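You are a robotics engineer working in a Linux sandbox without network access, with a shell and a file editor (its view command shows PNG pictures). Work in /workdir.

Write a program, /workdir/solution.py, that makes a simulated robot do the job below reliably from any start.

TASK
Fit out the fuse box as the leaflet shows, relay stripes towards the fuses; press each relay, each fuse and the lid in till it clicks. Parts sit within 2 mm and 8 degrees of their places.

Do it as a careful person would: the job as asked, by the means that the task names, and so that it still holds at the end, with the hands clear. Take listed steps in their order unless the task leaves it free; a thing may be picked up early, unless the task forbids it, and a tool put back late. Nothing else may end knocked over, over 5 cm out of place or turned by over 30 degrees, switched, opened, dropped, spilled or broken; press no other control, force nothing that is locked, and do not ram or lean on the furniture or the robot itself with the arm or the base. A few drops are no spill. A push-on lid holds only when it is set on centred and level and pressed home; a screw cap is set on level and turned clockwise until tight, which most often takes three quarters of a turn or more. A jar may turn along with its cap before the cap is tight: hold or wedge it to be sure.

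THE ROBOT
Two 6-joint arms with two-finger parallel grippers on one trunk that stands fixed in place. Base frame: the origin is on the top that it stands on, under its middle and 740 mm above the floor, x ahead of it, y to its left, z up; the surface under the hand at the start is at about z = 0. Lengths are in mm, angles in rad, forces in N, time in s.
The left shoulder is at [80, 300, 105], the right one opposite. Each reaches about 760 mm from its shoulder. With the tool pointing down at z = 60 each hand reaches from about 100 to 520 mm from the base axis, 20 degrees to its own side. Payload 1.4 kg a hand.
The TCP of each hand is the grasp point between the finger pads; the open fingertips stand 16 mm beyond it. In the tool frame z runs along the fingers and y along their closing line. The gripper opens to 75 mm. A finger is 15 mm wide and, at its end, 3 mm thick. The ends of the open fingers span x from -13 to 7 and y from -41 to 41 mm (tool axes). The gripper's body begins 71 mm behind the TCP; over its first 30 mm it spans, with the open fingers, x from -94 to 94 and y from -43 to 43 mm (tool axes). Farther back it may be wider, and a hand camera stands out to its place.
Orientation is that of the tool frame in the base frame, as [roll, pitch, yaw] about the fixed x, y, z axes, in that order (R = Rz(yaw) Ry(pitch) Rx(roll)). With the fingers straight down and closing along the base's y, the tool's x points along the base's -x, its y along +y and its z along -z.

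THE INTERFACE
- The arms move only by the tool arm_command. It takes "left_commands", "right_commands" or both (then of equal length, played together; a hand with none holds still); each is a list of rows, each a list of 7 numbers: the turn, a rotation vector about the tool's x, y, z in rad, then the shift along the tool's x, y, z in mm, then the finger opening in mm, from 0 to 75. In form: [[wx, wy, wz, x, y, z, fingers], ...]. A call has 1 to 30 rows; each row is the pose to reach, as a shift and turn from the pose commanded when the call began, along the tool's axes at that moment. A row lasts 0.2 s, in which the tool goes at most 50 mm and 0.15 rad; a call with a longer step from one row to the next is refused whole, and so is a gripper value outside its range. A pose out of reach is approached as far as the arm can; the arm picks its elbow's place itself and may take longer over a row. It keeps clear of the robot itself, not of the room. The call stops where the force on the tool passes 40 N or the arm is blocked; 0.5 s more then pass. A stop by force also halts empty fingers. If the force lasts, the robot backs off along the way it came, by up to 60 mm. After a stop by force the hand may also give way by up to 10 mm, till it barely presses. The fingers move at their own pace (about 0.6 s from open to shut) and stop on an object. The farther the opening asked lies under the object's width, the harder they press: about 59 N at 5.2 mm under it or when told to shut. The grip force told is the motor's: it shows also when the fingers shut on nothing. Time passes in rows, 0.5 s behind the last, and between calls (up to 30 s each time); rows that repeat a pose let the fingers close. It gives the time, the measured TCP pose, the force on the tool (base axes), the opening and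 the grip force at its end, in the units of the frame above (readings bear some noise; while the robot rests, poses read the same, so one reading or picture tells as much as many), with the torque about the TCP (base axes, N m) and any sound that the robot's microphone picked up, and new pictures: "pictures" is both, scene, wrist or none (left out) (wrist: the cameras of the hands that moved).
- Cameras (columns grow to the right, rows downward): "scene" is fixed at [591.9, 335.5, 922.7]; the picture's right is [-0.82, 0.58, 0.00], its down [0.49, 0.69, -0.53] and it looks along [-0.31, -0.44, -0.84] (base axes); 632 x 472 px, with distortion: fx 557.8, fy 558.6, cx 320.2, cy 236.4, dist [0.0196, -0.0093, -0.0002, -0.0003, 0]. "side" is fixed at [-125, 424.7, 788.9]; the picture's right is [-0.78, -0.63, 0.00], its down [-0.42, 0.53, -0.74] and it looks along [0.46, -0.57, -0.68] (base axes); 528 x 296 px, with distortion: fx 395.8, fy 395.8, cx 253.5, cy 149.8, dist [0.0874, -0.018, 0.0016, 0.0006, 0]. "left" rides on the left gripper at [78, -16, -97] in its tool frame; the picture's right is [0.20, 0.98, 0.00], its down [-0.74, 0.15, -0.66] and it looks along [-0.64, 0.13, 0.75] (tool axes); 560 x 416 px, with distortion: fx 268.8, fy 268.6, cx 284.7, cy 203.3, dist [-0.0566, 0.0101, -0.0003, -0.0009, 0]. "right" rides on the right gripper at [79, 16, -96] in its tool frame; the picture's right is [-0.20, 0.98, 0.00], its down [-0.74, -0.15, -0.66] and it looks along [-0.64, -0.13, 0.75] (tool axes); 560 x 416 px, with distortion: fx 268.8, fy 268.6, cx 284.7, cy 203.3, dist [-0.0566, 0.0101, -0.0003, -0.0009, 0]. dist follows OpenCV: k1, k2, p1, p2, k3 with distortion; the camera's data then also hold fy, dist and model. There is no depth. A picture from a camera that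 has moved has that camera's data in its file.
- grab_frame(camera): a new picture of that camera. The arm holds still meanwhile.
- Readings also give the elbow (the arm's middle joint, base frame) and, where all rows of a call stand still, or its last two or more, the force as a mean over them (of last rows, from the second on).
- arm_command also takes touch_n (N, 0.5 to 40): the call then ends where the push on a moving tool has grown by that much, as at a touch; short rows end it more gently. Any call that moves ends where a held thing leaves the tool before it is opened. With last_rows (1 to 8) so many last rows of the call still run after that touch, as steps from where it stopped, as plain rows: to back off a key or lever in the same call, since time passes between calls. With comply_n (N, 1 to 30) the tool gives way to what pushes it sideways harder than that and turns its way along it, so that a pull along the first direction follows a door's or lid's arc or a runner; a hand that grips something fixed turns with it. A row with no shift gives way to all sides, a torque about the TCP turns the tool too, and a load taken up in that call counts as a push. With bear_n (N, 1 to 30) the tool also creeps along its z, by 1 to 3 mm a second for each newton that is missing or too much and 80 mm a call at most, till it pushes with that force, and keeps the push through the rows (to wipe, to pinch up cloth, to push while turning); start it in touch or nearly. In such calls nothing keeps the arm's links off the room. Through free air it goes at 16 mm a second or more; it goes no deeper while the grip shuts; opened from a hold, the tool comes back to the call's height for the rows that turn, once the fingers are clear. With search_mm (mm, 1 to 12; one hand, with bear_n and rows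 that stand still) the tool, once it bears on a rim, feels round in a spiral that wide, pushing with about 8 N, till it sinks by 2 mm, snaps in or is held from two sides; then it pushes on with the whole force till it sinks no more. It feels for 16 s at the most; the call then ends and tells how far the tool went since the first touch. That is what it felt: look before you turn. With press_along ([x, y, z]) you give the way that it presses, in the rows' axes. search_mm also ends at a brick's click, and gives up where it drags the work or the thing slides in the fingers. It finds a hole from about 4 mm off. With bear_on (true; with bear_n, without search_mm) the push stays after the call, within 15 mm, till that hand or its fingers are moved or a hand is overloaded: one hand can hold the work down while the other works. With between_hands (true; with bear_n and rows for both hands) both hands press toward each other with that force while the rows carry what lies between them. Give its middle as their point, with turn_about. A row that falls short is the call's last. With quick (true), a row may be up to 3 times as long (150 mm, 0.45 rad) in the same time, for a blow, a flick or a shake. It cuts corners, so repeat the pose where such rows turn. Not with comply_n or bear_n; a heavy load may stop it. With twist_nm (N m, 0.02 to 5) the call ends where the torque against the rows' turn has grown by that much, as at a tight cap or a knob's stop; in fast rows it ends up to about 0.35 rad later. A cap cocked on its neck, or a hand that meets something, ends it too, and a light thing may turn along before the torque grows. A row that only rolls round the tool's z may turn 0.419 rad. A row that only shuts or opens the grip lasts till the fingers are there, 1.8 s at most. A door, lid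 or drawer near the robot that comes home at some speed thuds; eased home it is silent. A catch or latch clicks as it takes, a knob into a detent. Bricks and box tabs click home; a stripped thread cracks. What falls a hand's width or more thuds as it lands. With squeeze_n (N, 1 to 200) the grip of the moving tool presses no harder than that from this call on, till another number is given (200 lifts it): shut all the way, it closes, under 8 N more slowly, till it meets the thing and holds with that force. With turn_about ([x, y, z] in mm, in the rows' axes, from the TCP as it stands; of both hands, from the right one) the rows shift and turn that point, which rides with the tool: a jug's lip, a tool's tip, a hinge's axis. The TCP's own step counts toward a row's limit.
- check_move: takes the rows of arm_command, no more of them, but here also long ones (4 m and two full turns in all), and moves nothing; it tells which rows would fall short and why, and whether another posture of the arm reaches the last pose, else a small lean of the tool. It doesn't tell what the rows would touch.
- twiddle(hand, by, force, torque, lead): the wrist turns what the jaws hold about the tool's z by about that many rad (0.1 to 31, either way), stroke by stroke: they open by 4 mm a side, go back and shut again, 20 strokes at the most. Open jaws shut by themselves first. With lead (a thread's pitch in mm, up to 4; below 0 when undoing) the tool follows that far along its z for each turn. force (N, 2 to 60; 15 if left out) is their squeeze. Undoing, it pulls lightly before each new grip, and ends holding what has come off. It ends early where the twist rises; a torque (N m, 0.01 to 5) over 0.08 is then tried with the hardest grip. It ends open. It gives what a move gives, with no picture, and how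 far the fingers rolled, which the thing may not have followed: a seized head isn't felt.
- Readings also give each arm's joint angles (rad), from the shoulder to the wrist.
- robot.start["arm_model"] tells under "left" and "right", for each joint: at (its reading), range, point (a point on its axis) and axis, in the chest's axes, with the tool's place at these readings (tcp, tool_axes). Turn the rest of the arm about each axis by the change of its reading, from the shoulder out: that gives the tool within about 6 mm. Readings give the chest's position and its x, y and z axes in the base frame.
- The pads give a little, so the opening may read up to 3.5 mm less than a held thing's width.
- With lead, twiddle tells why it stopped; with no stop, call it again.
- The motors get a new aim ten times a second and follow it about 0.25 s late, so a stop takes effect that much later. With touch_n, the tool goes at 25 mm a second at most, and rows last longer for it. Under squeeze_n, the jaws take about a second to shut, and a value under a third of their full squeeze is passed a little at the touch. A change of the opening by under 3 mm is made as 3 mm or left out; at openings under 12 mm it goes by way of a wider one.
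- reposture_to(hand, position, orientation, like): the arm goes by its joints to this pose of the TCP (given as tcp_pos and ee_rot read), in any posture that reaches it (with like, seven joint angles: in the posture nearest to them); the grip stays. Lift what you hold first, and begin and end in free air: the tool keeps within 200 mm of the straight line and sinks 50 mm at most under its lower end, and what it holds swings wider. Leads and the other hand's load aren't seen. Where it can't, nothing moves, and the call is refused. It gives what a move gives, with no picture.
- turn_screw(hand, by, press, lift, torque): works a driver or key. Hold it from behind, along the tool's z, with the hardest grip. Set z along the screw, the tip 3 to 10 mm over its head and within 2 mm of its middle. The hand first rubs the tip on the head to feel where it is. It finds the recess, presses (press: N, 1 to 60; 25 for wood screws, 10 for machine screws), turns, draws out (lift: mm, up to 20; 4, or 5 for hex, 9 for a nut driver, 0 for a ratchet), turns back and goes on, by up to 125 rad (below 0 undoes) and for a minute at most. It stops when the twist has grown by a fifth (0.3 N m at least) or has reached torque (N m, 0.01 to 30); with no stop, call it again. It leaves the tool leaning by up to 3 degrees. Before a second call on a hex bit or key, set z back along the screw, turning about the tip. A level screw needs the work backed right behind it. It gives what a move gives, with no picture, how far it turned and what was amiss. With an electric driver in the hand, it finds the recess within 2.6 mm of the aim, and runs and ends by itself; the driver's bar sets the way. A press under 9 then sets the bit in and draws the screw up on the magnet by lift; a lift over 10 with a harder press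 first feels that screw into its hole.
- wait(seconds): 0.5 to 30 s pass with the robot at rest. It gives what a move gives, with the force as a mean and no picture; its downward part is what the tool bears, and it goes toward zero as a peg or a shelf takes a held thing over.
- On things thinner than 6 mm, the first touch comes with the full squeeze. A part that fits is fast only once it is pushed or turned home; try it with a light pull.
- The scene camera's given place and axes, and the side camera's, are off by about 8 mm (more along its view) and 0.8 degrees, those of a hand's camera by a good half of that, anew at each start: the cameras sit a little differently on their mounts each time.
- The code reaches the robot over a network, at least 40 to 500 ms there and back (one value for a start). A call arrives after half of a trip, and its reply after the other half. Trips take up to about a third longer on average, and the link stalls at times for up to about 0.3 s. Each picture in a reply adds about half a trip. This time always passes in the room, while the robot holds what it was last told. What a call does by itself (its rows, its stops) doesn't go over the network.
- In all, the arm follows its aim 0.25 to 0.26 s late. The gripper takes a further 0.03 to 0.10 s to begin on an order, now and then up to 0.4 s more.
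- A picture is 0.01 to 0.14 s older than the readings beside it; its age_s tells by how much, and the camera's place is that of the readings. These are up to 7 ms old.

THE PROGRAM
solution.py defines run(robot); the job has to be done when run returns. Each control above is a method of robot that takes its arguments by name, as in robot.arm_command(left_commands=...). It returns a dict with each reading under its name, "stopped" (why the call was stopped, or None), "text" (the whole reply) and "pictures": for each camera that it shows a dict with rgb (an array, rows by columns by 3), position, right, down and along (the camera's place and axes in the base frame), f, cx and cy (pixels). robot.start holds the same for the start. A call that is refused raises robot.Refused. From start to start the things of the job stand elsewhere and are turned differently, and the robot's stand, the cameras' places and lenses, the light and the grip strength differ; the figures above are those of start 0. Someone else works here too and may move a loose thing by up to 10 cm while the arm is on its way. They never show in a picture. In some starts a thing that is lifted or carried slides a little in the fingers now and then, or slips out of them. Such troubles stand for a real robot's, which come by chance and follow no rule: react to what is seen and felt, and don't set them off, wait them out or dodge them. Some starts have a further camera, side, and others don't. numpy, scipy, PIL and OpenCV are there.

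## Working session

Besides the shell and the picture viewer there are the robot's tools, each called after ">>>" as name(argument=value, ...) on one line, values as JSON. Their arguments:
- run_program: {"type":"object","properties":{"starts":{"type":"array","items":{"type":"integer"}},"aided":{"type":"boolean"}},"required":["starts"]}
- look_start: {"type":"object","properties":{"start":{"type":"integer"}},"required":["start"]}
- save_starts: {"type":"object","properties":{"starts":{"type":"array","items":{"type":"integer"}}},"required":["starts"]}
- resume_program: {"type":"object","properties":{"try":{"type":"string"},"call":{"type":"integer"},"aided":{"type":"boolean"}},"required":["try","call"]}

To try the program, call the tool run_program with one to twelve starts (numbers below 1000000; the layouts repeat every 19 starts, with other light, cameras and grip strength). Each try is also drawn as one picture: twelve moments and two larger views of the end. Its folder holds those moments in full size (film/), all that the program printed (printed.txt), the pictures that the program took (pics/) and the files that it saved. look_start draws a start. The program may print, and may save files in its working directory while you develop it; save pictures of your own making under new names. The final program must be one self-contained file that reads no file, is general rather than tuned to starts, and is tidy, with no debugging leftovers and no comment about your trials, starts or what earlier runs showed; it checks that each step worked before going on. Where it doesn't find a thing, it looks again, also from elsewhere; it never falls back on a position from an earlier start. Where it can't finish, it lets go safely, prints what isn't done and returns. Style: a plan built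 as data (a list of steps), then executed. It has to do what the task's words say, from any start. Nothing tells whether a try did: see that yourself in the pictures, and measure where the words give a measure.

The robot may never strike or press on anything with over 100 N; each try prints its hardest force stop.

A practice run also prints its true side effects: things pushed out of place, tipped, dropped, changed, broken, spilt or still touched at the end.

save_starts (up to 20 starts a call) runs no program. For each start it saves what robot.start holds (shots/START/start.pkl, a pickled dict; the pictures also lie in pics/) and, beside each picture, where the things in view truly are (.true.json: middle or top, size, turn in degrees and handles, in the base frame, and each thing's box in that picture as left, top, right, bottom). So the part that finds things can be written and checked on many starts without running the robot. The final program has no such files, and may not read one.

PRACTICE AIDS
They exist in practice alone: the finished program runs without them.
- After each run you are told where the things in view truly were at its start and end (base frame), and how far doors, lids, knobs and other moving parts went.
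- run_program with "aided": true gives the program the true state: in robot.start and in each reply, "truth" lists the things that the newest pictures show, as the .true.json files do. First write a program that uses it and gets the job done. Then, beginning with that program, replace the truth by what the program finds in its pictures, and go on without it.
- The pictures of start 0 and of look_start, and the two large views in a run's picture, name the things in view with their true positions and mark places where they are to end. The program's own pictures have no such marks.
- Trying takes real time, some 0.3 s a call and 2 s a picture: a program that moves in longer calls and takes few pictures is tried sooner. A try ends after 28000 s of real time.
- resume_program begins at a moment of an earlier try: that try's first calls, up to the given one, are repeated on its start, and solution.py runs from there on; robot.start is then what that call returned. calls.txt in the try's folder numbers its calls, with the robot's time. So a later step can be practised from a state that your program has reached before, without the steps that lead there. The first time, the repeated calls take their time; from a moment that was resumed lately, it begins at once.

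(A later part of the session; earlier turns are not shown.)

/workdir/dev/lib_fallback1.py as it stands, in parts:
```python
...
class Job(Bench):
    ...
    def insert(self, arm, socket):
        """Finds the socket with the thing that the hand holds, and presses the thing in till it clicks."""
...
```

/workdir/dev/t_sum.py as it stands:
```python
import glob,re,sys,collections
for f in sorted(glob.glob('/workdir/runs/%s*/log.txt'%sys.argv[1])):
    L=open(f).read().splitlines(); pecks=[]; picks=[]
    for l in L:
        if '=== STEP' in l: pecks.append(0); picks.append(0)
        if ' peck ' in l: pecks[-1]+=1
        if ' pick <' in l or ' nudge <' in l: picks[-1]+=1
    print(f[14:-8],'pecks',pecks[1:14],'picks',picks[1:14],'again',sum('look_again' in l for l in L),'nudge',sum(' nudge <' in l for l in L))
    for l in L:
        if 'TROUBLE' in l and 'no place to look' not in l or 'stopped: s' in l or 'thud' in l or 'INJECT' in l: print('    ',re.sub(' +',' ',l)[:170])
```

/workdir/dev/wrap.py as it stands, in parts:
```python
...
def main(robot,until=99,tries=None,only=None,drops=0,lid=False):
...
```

>>> run_program(starts=[190,191,192,193,194,195,197,204], aided=true)

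```text
start 190: the program ran to its end; ended at 478 s after 195 calls; force stops 0; side effects: none; picture: runs/038_start190/film.png
truly, at the start (base frame, mm): fuse box middle [310.0, -190.0, 25.0], turned -90.0 degrees; red fuse middle [410.0, -51.0, 4.0], turned 2.0 degrees; yellow fuse middle [129.0, -90.0, 4.0], turned -120.0 degrees; green fuse middle [501.0, 72.0, 4.0], turned 76.0 degrees; blue fuse middle [202.0, -164.0, 4.0], turned 39.0 degrees; yellow fuse middle [358.0, 224.0, 4.0], turned -18.0 degrees; orange fuse middle [324.0, 112.0, 24.0], turned 90.0 degrees; green fuse middle [324.0, 67.0, 24.0], turned 90.0 degrees; red fuse middle [466.0, -32.0, 4.0], turned -165.0 degrees; grey relay middle [387.0, 122.0, 28.0], turned 90.0 degrees; white relay middle [387.0, 58.0, 28.0], turned 90.0 degrees; grey relay middle [449.0, -119.0, 14.0], turned -157.0 degrees; teal relay middle [282.0, 202.0, 14.0], turned 19.0 degrees; clear lid middle [309.0, -490.0, 40.0], turned 156.0 degrees; lid board middle [356.0, -443.0, 5.0], turned -90.0 degrees; black plug middle [327.0, 467.0, 8.0], turned 0.0 degrees
truly, at the end (base frame, mm): fuse box middle [310.0, -190.0, 25.0], turned -90.0 degrees; red fuse middle [410.0, -51.0, 4.0], turned 2.0 degrees; yellow fuse middle [129.0, -90.0, 4.0], turned -120.0 degrees; green fuse middle [501.0, 72.0, 4.0], turned 76.0 degrees; blue fuse middle [202.0, -164.0, 4.0], turned 39.0 degrees; yellow fuse middle [358.0, 224.0, 4.0], turned -18.0 degrees; orange fuse middle [324.0, 112.0, 24.0], turned 90.0 degrees; green fuse middle [324.0, 67.0, 24.0], turned 90.0 degrees; red fuse middle [466.0, -32.0, 4.0], turned -165.0 degrees; grey relay middle [387.0, 122.0, 28.0], turned 90.0 degrees;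 white relay middle [387.0, 58.0, 28.0], turned 90.0 degrees; grey relay middle [449.0, -119.0, 14.0], turned -157.0 degrees; teal relay middle [282.0, 202.0, 14.0], turned 19.0 degrees; clear lid middle [310.0, -190.0, 71.0], turned -90.0 degrees; lid board middle [356.0, -443.0, 5.0], turned -90.0 degrees; red plug middle [292.0, 457.0, 8.0], turned 0.0 degrees
lid: stopped on the way: the held thing left the tool
reached 15 call 195 t 478 cpu 84

start 191: the program ran to its end; ended at 454 s after 199 calls; force stops 0; side effects: none; picture: runs/038_start191/film.png
truly, at the start (base frame, mm): fuse box middle [356.0, -124.0, 25.0], turned -174.0 degrees; red fuse middle [120.0, 232.0, 4.0], turned 155.0 degrees; green fuse middle [531.0, 89.0, 4.0], turned 135.0 degrees; blue fuse middle [214.0, 167.0, 4.0], turned 96.0 degrees; yellow fuse middle [187.0, 36.0, 4.0], turned 97.0 degrees; orange fuse middle [324.0, 163.0, 24.0], turned 90.0 degrees; green fuse middle [324.0, 118.0, 24.0], turned 90.0 degrees; red fuse middle [445.0, 295.0, 4.0], turned -106.0 degrees; grey relay middle [387.0, 172.0, 28.0], turned 90.0 degrees; white relay middle [387.0, 108.0, 28.0], turned 90.0 degrees; grey relay middle [517.0, 205.0, 14.0], turned -123.0 degrees; teal relay middle [338.0, 296.0, 14.0], turned -61.0 degrees; clear lid middle [309.0, -408.0, 40.0], turned 153.0 degrees; lid board middle [306.0, -383.0, 5.0], turned -102.0 degrees; fuse and relay board middle [355.0, 140.0, 10.0], turned -90.0 degrees; red plug middle [257.0, 472.0, 8.0], turned 0.0 degrees
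truly, at the end (base frame, mm): fuse box middle [356.0, -124.0, 25.0], turned -174.0 degrees; red fuse middle [120.0, 232.0, 4.0], turned 155.0 degrees; yellow fuse middle [407.0, 27.0, 4.0], turned -86.0 degrees; green fuse middle [531.0, 89.0, 4.0], turned 135.0 degrees; blue fuse middle [214.0, 167.0, 4.0], turned 96.0 degrees; yellow fuse middle [187.0, 36.0, 4.0], turned 97.0 degrees; orange fuse middle [324.0, 163.0, 24.0], turned 90.0 degrees; green fuse middle [324.0, 118.0, 24.0], turned 90.0 degrees; red fuse middle [445.0, 295.0, 4.0], turned -106.0 degrees; grey relay middle [387.0, 172.0, 28.0], turned 90.0 degrees; white relay middle [387.0, 108.0, 28.0], turned 90.0 degrees; grey relay middle [517.0, 205.0, 14.0], turned -123.0 degrees; teal relay middle [338.0, 296.0, 14.0], turned -61.0 degrees; clear lid middle [356.0, -124.0, 71.0], turned -174.0 degrees; red plug middle [257.0, 472.0, 8.0], turned 0.0 degrees; lid board middle [306.0, -383.0, 5.0], turned -102.0 degrees
lid: stopped on the way: the held thing left the tool
reached 15 call 199 t 453 cpu 82

start 192: the program ran to its end; ended at 419 s after 192 calls; force stops 0; side effects: none; picture: runs/038_start192/film.png
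truly, at the start (base frame, mm): fuse box middle [329.0, -57.0, 25.0], turned -19.0 degrees; red fuse middle [411.0, 382.0, 4.0], turned -26.0 degrees; yellow fuse middle [198.0, 275.0, 4.0], turned 117.0 degrees; green fuse middle [55.0, 98.0, 4.0], turned 116.0 degrees; blue fuse middle [335.0, 106.0, 4.0], turned 7.0 degrees; yellow fuse middle [440.0, 98.0, 4.0], turned -166.0 degrees; orange fuse middle [324.0, 262.0, 24.0], turned 90.0 degrees; green fuse middle [324.0, 217.0, 24.0], turned 90.0 degrees; red fuse middle [283.0, 379.0, 4.0], turned 166.0 degrees; grey relay middle [387.0, 272.0, 28.0], turned 90.0 degrees; white relay middle [387.0, 208.0, 28.0], turned 90.0 degrees; grey relay middle [503.0, 155.0, 14.0], turned -98.0 degrees; teal relay middle [456.0, 359.0, 14.0], turned 35.0 degrees; clear lid middle [309.0, -302.0, 40.0], turned 162.0 degrees; fuse and relay board middle [354.0, 240.0, 10.0], turned -90.0 degrees; lid board middle [344.0, -327.0, 5.0], turned -100.0 degrees
truly, at the end (base frame, mm): fuse box middle [329.0, -57.0, 25.0], turned -19.0 degrees; red fuse middle [411.0, 382.0, 4.0], turned -26.0 degrees; yellow fuse middle [198.0, 275.0, 4.0], turned 117.0 degrees; green fuse middle [55.0, 98.0, 4.0], turned 116.0 degrees; blue fuse middle [335.0, 106.0, 4.0], turned 7.0 degrees; yellow fuse middle [440.0, 98.0, 4.0], turned -166.0 degrees; orange fuse middle [324.0, 262.0, 24.0], turned 90.0 degrees; green fuse middle [324.0, 217.0, 24.0], turned 90.0 degrees; red fuse middle [283.0, 379.0, 4.0], turned 166.0 degrees; grey relay middle [387.0, 272.0, 28.0], turned 90.0 degrees; white relay middle [387.0, 208.0, 28.0], turned 90.0 degrees; grey relay middle [503.0, 155.0, 14.0], turned -98.0 degrees; teal relay middle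 [456.0, 359.0, 14.0], turned 35.0 degrees; clear lid middle [329.0, -57.0, 71.0], turned 161.0 degrees; lid board middle [344.0, -327.0, 5.0], turned -100.0 degrees; red plug middle [257.0, 572.0, 8.0], turned 0.0 degrees
lid: stopped on the way: the held thing left the tool
reached 15 call 192 t 419 cpu 76

start 193: the program ran to its end; ended at 455 s after 198 calls; force stops 0; side effects: none; picture: runs/038_start193/film.png
truly, at the start (base frame, mm): fuse box middle [310.0, -40.0, 25.0], turned -90.0 degrees; red fuse middle [165.0, 37.0, 4.0], turned 107.0 degrees; yellow fuse middle [272.0, 366.0, 4.0], turned 89.0 degrees; green fuse middle [462.0, 20.0, 4.0], turned 24.0 degrees; blue fuse middle [170.0, 380.0, 4.0], turned 174.0 degrees; yellow fuse middle [342.0, 396.0, 4.0], turned 48.0 degrees; orange fuse middle [324.0, 262.0, 24.0], turned 90.0 degrees; green fuse middle [324.0, 217.0, 24.0], turned 90.0 degrees; red fuse middle [534.0, 325.0, 4.0], turned -63.0 degrees; grey relay middle [387.0, 272.0, 28.0], turned 90.0 degrees; white relay middle [387.0, 208.0, 28.0], turned 90.0 degrees; grey relay middle [497.0, 203.0, 14.0], turned 96.0 degrees; teal relay middle [498.0, 104.0, 14.0], turned 22.0 degrees; clear lid middle [312.0, -367.0, 40.0], turned 142.0 degrees; fuse and relay board middle [354.0, 240.0, 10.0], turned -90.0 degrees; lid board middle [348.0, -324.0, 5.0], turned -90.0 degrees
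truly, at the end (base frame, mm): fuse box middle [310.0, -40.0, 25.0], turned -90.0 degrees; red fuse middle [165.0, 37.0, 4.0], turned 107.0 degrees; yellow fuse middle [272.0, 366.0, 4.0], turned 89.0 degrees; green fuse middle [462.0, 20.0, 4.0], turned 24.0 degrees; blue fuse middle [170.0, 380.0, 4.0], turned 174.0 degrees; yellow fuse middle [342.0, 396.0, 4.0], turned 48.0 degrees; orange fuse middle [324.0, 262.0, 24.0], turned 90.0 degrees; green fuse middle [324.0, 217.0, 24.0], turned 90.0 degrees; red fuse middle [534.0, 325.0, 4.0], turned -63.0 degrees; grey relay middle [387.0, 272.0, 28.0], turned 90.0 degrees; white relay middle [387.0, 208.0, 28.0], turned 90.0 degrees; grey relay middle [497.0, 203.0, 14.0], turned 96.0 degrees; teal relay middle [498.0, 104.0, 14.0], turned 22.0 degrees; clear lid middle [310.0, -40.0, 71.0], turned -90.0 degrees; lid board middle [348.0, -324.0, 5.0], turned -90.0 degrees; red plug middle [257.0, 572.0, 8.0], turned 0.0 degrees
lid: stopped on the way: the held thing left the tool
reached 15 call 198 t 455 cpu 88

start 194: the program ran to its end; ended at 593 s after 250 calls; force stops 0; side effects: none; picture: runs/038_start194/film.png
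truly, at the start (base frame, mm): fuse box middle [310.0, -90.0, 25.0], turned -90.0 degrees; red fuse middle [585.0, 264.0, 4.0], turned -74.0 degrees; yellow fuse middle [184.0, 18.0, 4.0], turned -116.0 degrees; green fuse middle [101.0, 29.0, 4.0], turned 96.0 degrees; blue fuse middle [371.0, 348.0, 4.0], turned -91.0 degrees; yellow fuse middle [436.0, 6.0, 4.0], turned 47.0 degrees; orange fuse middle [324.0, 213.0, 24.0], turned 90.0 degrees; green fuse middle [324.0, 168.0, 24.0], turned 90.0 degrees; red fuse middle [496.0, 64.0, 4.0], turned -107.0 degrees; grey relay middle [387.0, 222.0, 28.0], turned 90.0 degrees; white relay middle [387.0, 158.0, 28.0], turned 90.0 degrees; grey relay middle [168.0, 291.0, 14.0], turned 156.0 degrees; teal relay middle [272.0, 306.0, 14.0], turned 166.0 degrees; clear lid middle [350.0, -360.0, 40.0], turned 173.0 degrees; lid board middle [362.0, -392.0, 5.0], turned -90.0 degrees; fuse and relay board middle [355.0, 190.0, 10.0], turned -90.0 degrees
truly, at the end (base frame, mm): fuse box middle [310.0, -90.0, 25.0], turned -90.0 degrees; red fuse middle [585.0, 264.0, 4.0], turned -74.0 degrees; yellow fuse middle [184.0, 18.0, 4.0], turned -116.0 degrees; green fuse middle [101.0, 29.0, 4.0], turned 96.0 degrees; blue fuse middle [371.0, 348.0, 4.0], turned -91.0 degrees; yellow fuse middle [436.0, 6.0, 4.0], turned 47.0 degrees; orange fuse middle [324.0, 213.0, 24.0], turned 90.0 degrees; green fuse middle [324.0, 168.0, 24.0], turned 90.0 degrees; red fuse middle [496.0, 64.0, 4.0], turned -107.0 degrees; grey relay middle [387.0, 222.0, 28.0], turned 90.0 degrees; white relay middle [387.0, 158.0, 28.0], turned 90.0 degrees; grey relay middle [168.0, 291.0, 14.0], turned 156.0 degrees; teal relay middle [272.0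, 306.0, 14.0], turned 166.0 degrees; clear lid middle [372.0, -195.0, 57.0], turned -131.0 degrees; lid board middle [362.0, -392.0, 5.0], turned -90.0 degrees; red plug middle [257.0, 522.0, 8.0], turned 0.0 degrees
lid: stopped on the way: the held thing left the tool
lid: the lid is not to be seen
lid: the lid is not to be seen
lid: the lid is not to be seen
GAVE UP at 13 lid call 248

start 195: the program ran to its end; ended at 422 s after 212 calls; force stops 0; side effects: none; picture: runs/038_start195/film.png
truly, at the start (base frame, mm): fuse box middle [214.0, -206.0, 25.0], turned 81.0 degrees; red fuse middle [103.0, 162.0, 4.0], turned -18.0 degrees; yellow fuse middle [287.0, 294.0, 4.0], turned 7.0 degrees; green fuse middle [338.0, 257.0, 4.0], turned -168.0 degrees; blue fuse middle [403.0, -50.0, 4.0], turned 70.0 degrees; yellow fuse middle [219.0, 204.0, 4.0], turned 97.0 degrees; orange fuse middle [274.0, 112.0, 24.0], turned 90.0 degrees; green fuse middle [274.0, 67.0, 24.0], turned 90.0 degrees; red fuse middle [343.0, -142.0, 4.0], turned -150.0 degrees; grey relay middle [337.0, 122.0, 28.0], turned 90.0 degrees; white relay middle [337.0, 58.0, 28.0], turned 90.0 degrees; grey relay middle [251.0, 224.0, 14.0], turned 97.0 degrees; teal relay middle [473.0, 104.0, 14.0], turned 87.0 degrees; clear lid middle [311.0, -519.0, 40.0], turned 33.0 degrees; fuse box leaflet middle [563.0, -148.0, 133.0], turned -85.0 degrees; lid board middle [309.0, -470.0, 5.0], turned -86.0 degrees
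truly, at the end (base frame, mm): fuse box middle [214.0, -206.0, 25.0], turned 81.0 degrees; red fuse middle [103.0, 162.0, 4.0], turned -18.0 degrees; yellow fuse middle [287.0, 294.0, 4.0], turned 7.0 degrees; green fuse middle [338.0, 257.0, 4.0], turned -168.0 degrees; blue fuse middle [403.0, -50.0, 4.0], turned 70.0 degrees; yellow fuse middle [219.0, 204.0, 4.0], turned 97.0 degrees; orange fuse middle [274.0, 112.0, 24.0], turned 90.0 degrees; green fuse middle [274.0, 67.0, 24.0], turned 90.0 degrees; red fuse middle [343.0, -142.0, 4.0], turned -150.0 degrees; grey relay middle [337.0, 122.0, 28.0], turned 90.0 degrees; white relay middle [337.0, 58.0, 28.0], turned 90.0 degrees; grey relay middle [251.0, 224.0, 14.0], turned 97.0 degrees; teal relay middle [473.0, 104.0, 14.0], turned 87.0 degrees; clear lid middle [326.0, -288.0, 56.0], turned 69.0 degrees; lid board middle [309.0, -470.0, 5.0], turned -86.0 degrees; black plug middle [277.0, 467.0, 8.0], turned 0.0 degrees
lid: stopped on the way: the held thing left the tool
lid: the fingers shut to 16 mm on the lid
lid: the fingers shut to 16 mm on the lid
lid: the fingers shut to 16 mm on the lid
GAVE UP at 13 lid call 209

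start 197: the program ran to its end; ended at 642 s after 283 calls; force stops 0; side effects: none; picture: runs/038_start197/film.png
truly, at the start (base frame, mm): fuse box middle [280.0, -140.0, 25.0], turned 18.0 degrees; red fuse middle [587.0, 130.0, 4.0], turned 70.0 degrees; yellow fuse middle [142.0, 216.0, 4.0], turned 1.0 degrees; green fuse middle [575.0, 213.0, 4.0], turned 82.0 degrees; blue fuse middle [471.0, -52.0, 4.0], turned -165.0 degrees; orange fuse middle [324.0, 162.0, 24.0], turned 90.0 degrees; green fuse middle [324.0, 117.0, 24.0], turned 90.0 degrees; red fuse middle [126.0, 47.0, 4.0], turned -104.0 degrees; grey relay middle [387.0, 172.0, 28.0], turned 90.0 degrees; white relay middle [387.0, 108.0, 28.0], turned 90.0 degrees; grey relay middle [515.0, 119.0, 14.0], turned -73.0 degrees; teal relay middle [447.0, 260.0, 14.0], turned 110.0 degrees; clear lid middle [328.0, -420.0, 40.0], turned -140.0 degrees; lid board middle [362.0, -375.0, 5.0], turned -91.0 degrees; fuse and relay board middle [354.0, 140.0, 10.0], turned -90.0 degrees; red plug middle [257.0, 472.0, 8.0], turned 0.0 degrees
truly, at the end (base frame, mm): fuse box middle [280.0, -140.0, 25.0], turned 18.0 degrees; red fuse middle [587.0, 130.0, 4.0], turned 70.0 degrees; yellow fuse middle [142.0, 216.0, 4.0], turned 1.0 degrees; green fuse middle [575.0, 213.0, 4.0], turned 82.0 degrees; blue fuse middle [471.0, -52.0, 4.0], turned -165.0 degrees; yellow fuse middle [423.0, 9.0, 4.0], turned 3.0 degrees; orange fuse middle [324.0, 162.0, 24.0], turned 90.0 degrees; green fuse middle [324.0, 117.0, 24.0], turned 90.0 degrees; red fuse middle [126.0, 47.0, 4.0], turned -104.0 degrees; grey relay middle [387.0, 172.0, 28.0], turned 90.0 degrees; white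 relay middle [387.0, 108.0, 28.0], turned 90.0 degrees; grey relay middle [515.0, 119.0, 14.0], turned -73.0 degrees; teal relay middle [447.0, 260.0, 14.0], turned 110.0 degrees; clear lid middle [317.0, -209.0, 58.0], turned -153.0 degrees; red plug middle [257.0, 472.0, 8.0], turned 0.0 degrees; lid board middle [363.0, -376.0, 5.0], turned -90.0 degrees
lid: stopped on the way: the held thing left the tool
lid: the lid is not to be seen
lid: the lid is not to be seen
lid: the lid is not to be seen
GAVE UP at 13 lid call 281

start 204: the program ran to its end; ended at 493 s after 233 calls; force stops 0; side effects: none; picture: runs/038_start204/film.png
truly, at the start (base frame, mm): fuse box middle [336.0, -155.0, 25.0], turned 14.0 degrees; red fuse middle [272.0, -13.0, 4.0], turned -162.0 degrees; yellow fuse middle [434.0, 282.0, 4.0], turned -75.0 degrees; green fuse middle [500.0, 158.0, 4.0], turned 89.0 degrees; blue fuse middle [158.0, 223.0, 4.0], turned -116.0 degrees; yellow fuse middle [587.0, 231.0, 4.0], turned -125.0 degrees; orange fuse middle [314.0, 160.0, 24.0], turned 89.0 degrees; green fuse middle [314.0, 115.0, 24.0], turned 89.0 degrees; red fuse middle [315.0, 288.0, 4.0], turned -171.0 degrees; grey relay middle [377.0, 169.0, 28.0], turned 89.0 degrees; white relay middle [377.0, 105.0, 28.0], turned 89.0 degrees; grey relay middle [547.0, 126.0, 14.0], turned -60.0 degrees; teal relay middle [448.0, -8.0, 14.0], turned -159.0 degrees; clear lid middle [382.0, -424.0, 40.0], turned 70.0 degrees; lid board middle [312.0, -390.0, 5.0], turned -98.0 degrees; fuse and relay board middle [344.0, 138.0, 10.0], turned -91.0 degrees
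truly, at the end (base frame, mm): fuse box middle [336.0, -155.0, 25.0], turned 14.0 degrees; red fuse middle [272.0, -13.0, 4.0], turned -162.0 degrees; yellow fuse middle [434.0, 282.0, 4.0], turned -75.0 degrees; green fuse middle [500.0, 158.0, 4.0], turned 89.0 degrees; blue fuse middle [158.0, 223.0, 4.0], turned -116.0 degrees; yellow fuse middle [587.0, 231.0, 4.0], turned -125.0 degrees; orange fuse middle [314.0, 160.0, 24.0], turned 89.0 degrees; green fuse middle [314.0, 115.0, 24.0], turned 89.0 degrees; red fuse middle [315.0, 288.0, 4.0], turned -171.0 degrees; grey relay middle [377.0, 169.0, 28.0], turned 89.0 degrees; white relay middle [377.0, 105.0, 28.0], turned 89.0 degrees; grey relay middle [547.0, 126.0, 14.0], turned -60.0 degrees; teal relay middle [448.0, -8.0, 14.0], turned -159.0 degrees; clear lid middle [336.0, -155.0, 71.0], turned -166.0 degrees; red plug middle [257.0, 472.0, 8.0], turned 0.0 degrees; lid board middle [312.0, -390.0, 5.0], turned -98.0 degrees
lid: stopped on the way: the held thing left the tool
reached 15 call 233 t 493 cpu 79
```

```bash
cd /workdir; for s in 190 191 192 193 204 195; do echo == $s; grep -A200 INJECTED runs/038_start$s/log.txt | grep "sound\|follow\|held black\|shut r\|pick <\|peck\|snap\|TROUBLE the" | cut -c1-170 | sed 's/  */ /g' | head -12; done; python3 - <<'EOF'
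import cv2,glob,numpy as np
ims=[]
for s in (194,195,197):
    f=sorted(glob.glob('/workdir/runs/038_start%d/film/*'%s)); print(f[-3:])
EOF
```

```text
== 190
 168 416.9 sound <black [ 339. -396.7 64. ] z[-0. 0. 1.] fit1.00> <grip right w14 o36 ready1 s9.0>
 173 432.2 pick <black [ 339. -396.7 62.1] z[-0. 0. 1.] fit1.00> <grip right w14 o36 ready1 s9.0>
 175 433.4 follow moved [-0. -0. -0. 0.2 -1.7 -0. ] <black [ 340.7 -396.3 62.1] z[-0. 0. 1.] fit1.00> true clear lid [ 340. -397. 41.]
 177 441.5 shut right <black [ 340.7 -396.3 62.1] z[-0. 0. 1.] fit1.00> [ -0. -0. 95.9 340.7 -396.3 55.1] 14.00
 180 444.6 held black moved [ 0. -0. 0. 0.3 -0.2 0.3] share 0.65 at [ 339.3 -396.4 112.6] true clear lid [ 338. -397. 92.]
 182 448.5 held black moved [ 0. -0. 0. -0. -0. -0.] share 0.67 at [ 309. -188.7 147.5] true clear lid [ 308. -193. 127.]
 184 452.8 held black moved [-0. -0. 0. 0. 0.1 0. ] share 0.52 at [ 308.1 -189. 114.4] true clear lid [ 307. -193. 94.]
 184 452.8 peck right [ 0. 0. 179.6 309.8 -188.7 98. ] [0. 0.]
 189 466.1 !! arm_command stopped: None heard: snap
== 191
 173 399.3 sound <black [ 361.9 -287.5 64. ] z[ 0. -0. 1.] fit1.00> <grip right w14 o36 ready1 s9.0>
 178 413.7 pick <black [ 361.9 -287.5 58.9] z[ 0. -0. 1.] fit1.00> <grip right w14 o36 ready1 s9.0>
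 180 414.8 follow moved [-0. 0. -1.8 1.9 -2. -0. ] <black [ 364.2 -285.9 58.9] z[-0. 0. 1.] fit1.00> true clear lid [ 364. -288. 37.]
 182 422.7 shut right <black [ 364.2 -285.9 58.9] z[-0. 0. 1.] fit1.00> [ -0. -0. 78.8 364.2 -285.9 51.9] 14.00
 185 425.8 held black moved [ 0. -0. 0. -0.3 0.1 -0.2] share 0.58 at [ 361.5 -287.2 108.6] true clear lid [ 360. -288. 87.]
 187 428.1 held black moved [ 0. -0. 0. -0.1 0.1 -0.1] share 0.55 at [ 354.2 -124.5 148.8] true clear lid [ 353. -126. 128.]
 189 432.2 held black moved [ 0. -0. 0. 0.1 0. 0. ] share 0.56 at [ 353.3 -125. 112.3] true clear lid [ 352. -126. 91.]
 189 432.2 peck right [ 0. 0. 95.7 356.3 -123.8 98. ] [0. 0.]
 193 442.9 !! arm_command stopped: None heard: snap
== 192
 165 364.2 sound <black [ 317.1 -202.5 64. ] z[-0. -0. 1.] fit1.00> <grip right w14 o36 ready1 s9.0>
 171 379.7 pick <black [ 317.1 -202.5 59.5] z[-0. -0. 1.] fit1.00> <grip right w14 o36 ready1 s9.0>
 173 380.8 follow moved [-0. 0. -0.9 3.2 0.2 -0. ] <black [ 318.2 -199.5 59.5] z[-0. 0. 1.] fit1.00> true clear lid [ 317. -200. 37.]
 175 388.7 shut right <black [ 318.2 -199.5 59.5] z[-0. 0. 1.] fit1.00> [ -0. -0. 66.5 318.2 -199.5 52.5] 14.00
 178 391.7 held black moved [ 0. -0. 0. 0.1 -0.1 0.1] share 0.56 at [ 315.5 -201.3 110.6] true clear lid [ 314. -202. 89.]
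 180 393.9 held black moved [ 0. -0. 0. -0. 0.1 -0. ] share 0.55 at [328.2 -57.6 149.2] true clear lid [327. -58. 128.]
 182 398.0 held black moved [ 0. -0. 0. 0. 0.1 0. ] share 0.64 at [327.5 -58.2 113. ] true clear lid [326. -59. 92.]
 182 398.0 peck right [ 0. 0. 71.3 329.8 -57.5 98. ] [0. 0.]
 186 408.4 !! arm_command stopped: None heard: snap
== 193
 172 396.9 sound <black [ 339.4 -298. 64. ] z[ 0. -0. 1.] fit1.00> <grip right w14 o36 ready1 s9.0>
 177 411.7 pick <black [ 339.4 -298. 60.4] z[ 0. -0. 1.] fit1.00> <grip right w14 o36 ready1 s9.0>
 179 412.9 follow moved [-0. -0. -0.1 -0. -1.5 0. ] <black [ 340.9 -298.1 60.4] z[-0. -0. 1.] fit1.00> true clear lid [ 339. -297. 40.]
 181 420.8 shut right <black [ 340.9 -298.1 60.4] z[-0. -0. 1.] fit1.00> [ 0. -0. 85.1 340.9 -298.1 53.4] 14.00
 184 423.8 held black moved [ 0. -0. 0. -0.2 -0.4 -0.1] share 0.67 at [ 337.9 -298.6 112.4] true clear lid [ 336. -297. 92.]
 186 428.0 held black moved [ 0. -0. 0. 0.1 -0. 0.1] share 0.52 at [308.4 -42.4 149. ] true clear lid [309. -45. 129.]
 188 432.1 held black moved [ 0. -0. 0. -0.1 0.1 -0. ] share 0.47 at [308.5 -41. 113.1] true clear lid [309. -43. 93.]
 188 432.1 peck right [ -0. -0. -179.9 310. -40. 98. ] [0. 0.]
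 192 442.9 !! arm_command stopped: None heard: snap
== 204
 168 370.4 sound <black [ 408.2 -305.9 64. ] z[-0. -0. 1.] fit1.00> <grip right w14 o36 ready1 s9.0>
 173 385.3 pick <black [ 408.2 -305.9 82. ] z[-0. -0. 1.] fit1.00> <grip right w14 o36 ready1 s9.0>
 175 386.3 follow moved [ 0. -0. -2.2 0.1 1.6 0. ] <black [ 406.8 -305. 82. ] z[-0. -0. 1.] fit1.00> true clear lid [ 404. -298. 61.]
 177 393.8 shut right <black [ 406.8 -305. 82. ] z[-0. -0. 1.] fit1.00> [ 0. -0. 58.6 406.8 -305. 75. ] 14.00
 180 396.5 held black moved [-0. 0. -0. -1.4 -0. -1. ] share 0.52 at [ 405.7 -303.5 133.8] true clear lid [ 399. -299. 113.]
 182 398.9 held black moved [ 0. -0. 0. -0.2 -0.1 -0.1] share 0.32 at [ 338.6 -154.3 148.8] true clear lid [ 330. -156. 128.]
 184 402.6 held black moved [ 0. 0. -0. 0.1 -0.3 0.1] share 0.46 at [ 338.4 -156. 121.7] true clear lid [ 331. -157. 101.]
 184 402.6 peck right [ 0. 0. 103.2 336.8 -154.6 98. ] [0. 0.]
 189 412.5 held black moved [ 0. -0. 0. 0.5 -0.1 0.4] share 0.54 at [ 350.6 -153.2 105.6] true clear lid [ 344. -153. 85.]
 189 412.5 peck right [ 0. 0. 103.2 336.8 -154.6 98.6] [0.6 1.5]
 220 468.3 held black moved [-0. -0. -0. -0.6 -0. -0.5] share 0.59 at [ 337.6 -154.3 148.4] true clear lid [ 332. -156. 130.]
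 222 472.0 held black moved [ 0. -0. -0. 0.1 -0.2 0. ] share 0.68 at [ 335.8 -155.3 114.3] true clear lid [ 330. -156. 96.]
== 195
 161 316.4 sound <black [ 334.7 -291.3 64. ] z[-0. 0. 1.] fit1.00> <grip right w14 o36 ready1 s9.0>
 167 332.4 pick <black [ 334.7 -291.3 83.4] z[-0. 0. 1.] fit1.00> <grip right w14 o36 ready1 s9.0>
 169 333.4 follow moved [-0. -0. 0. 0. -0. 0.] <black [ 334.7 -291.3 83.4] z[-0. 0. 1.] fit1.00> true clear lid [ 327. -290. 56.]
 171 340.7 shut right <black [ 334.7 -291.3 83.4] z[-0. 0. 1.] fit1.00> [ -0. 0. 157.9 334.7 -291.3 76.4] 14.00
 173 342.6 TROUBLE the fingers shut to 16 mm on the lid
 179 354.3 sound <black [ 335.5 -289.9 83.4] z[-0. 0. 1.] fit1.00> <grip right w14 o36 ready1 s9.0>
 185 370.9 pick <black [ 335.5 -289.9 83.2] z[-0. 0. 1.] fit1.00> <grip right w14 o36 ready1 s9.0>
 187 371.9 follow moved [ 0. -0. 0. 0. 0. 0.] <black [ 335.5 -289.9 83.2] z[-0. 0. 1.] fit1.00> true clear lid [ 327. -289. 56.]
 189 379.2 shut right <black [ 335.5 -289.9 83.2] z[-0. 0. 1.] fit1.00> [ -0. 0. 158.2 335.5 -289.9 76.2] 14.00
 191 381.1 TROUBLE the fingers shut to 16 mm on the lid
 197 390.9 sound <black [ 334.4 -289.6 83.2] z[-0. -0. 1.] fit1.00> <grip right w14 o36 ready1 s9.0>
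 203 406.4 pick <black [ 334.4 -289.6 83.5] z[-0. -0. 1.] fit1.00> <grip right w14 o36 ready1 s9.0>
['/workdir/runs/038_start194/film/09_396s.png', '/workdir/runs/038_start194/film/10_483s.png', '/workdir/runs/038_start194/film/11_593s.png']
['/workdir/runs/038_start195/film/09_288s.png', '/workdir/runs/038_start195/film/10_375s.png', '/workdir/runs/038_start195/film/11_422s.png']
['/workdir/runs/038_start197/film/09_408s.png', '/workdir/runs/038_start197/film/10_533s.png', '/workdir/runs/038_start197/film/11_642s.png']
```

```bash
cd /workdir; cat > solution.py <<'EOF'
import sys
sys.path.insert(0,'/workdir/dev')
import wrap
def run(robot): wrap.main(robot,tries=5)
EOF
```

```text
(no output)
```

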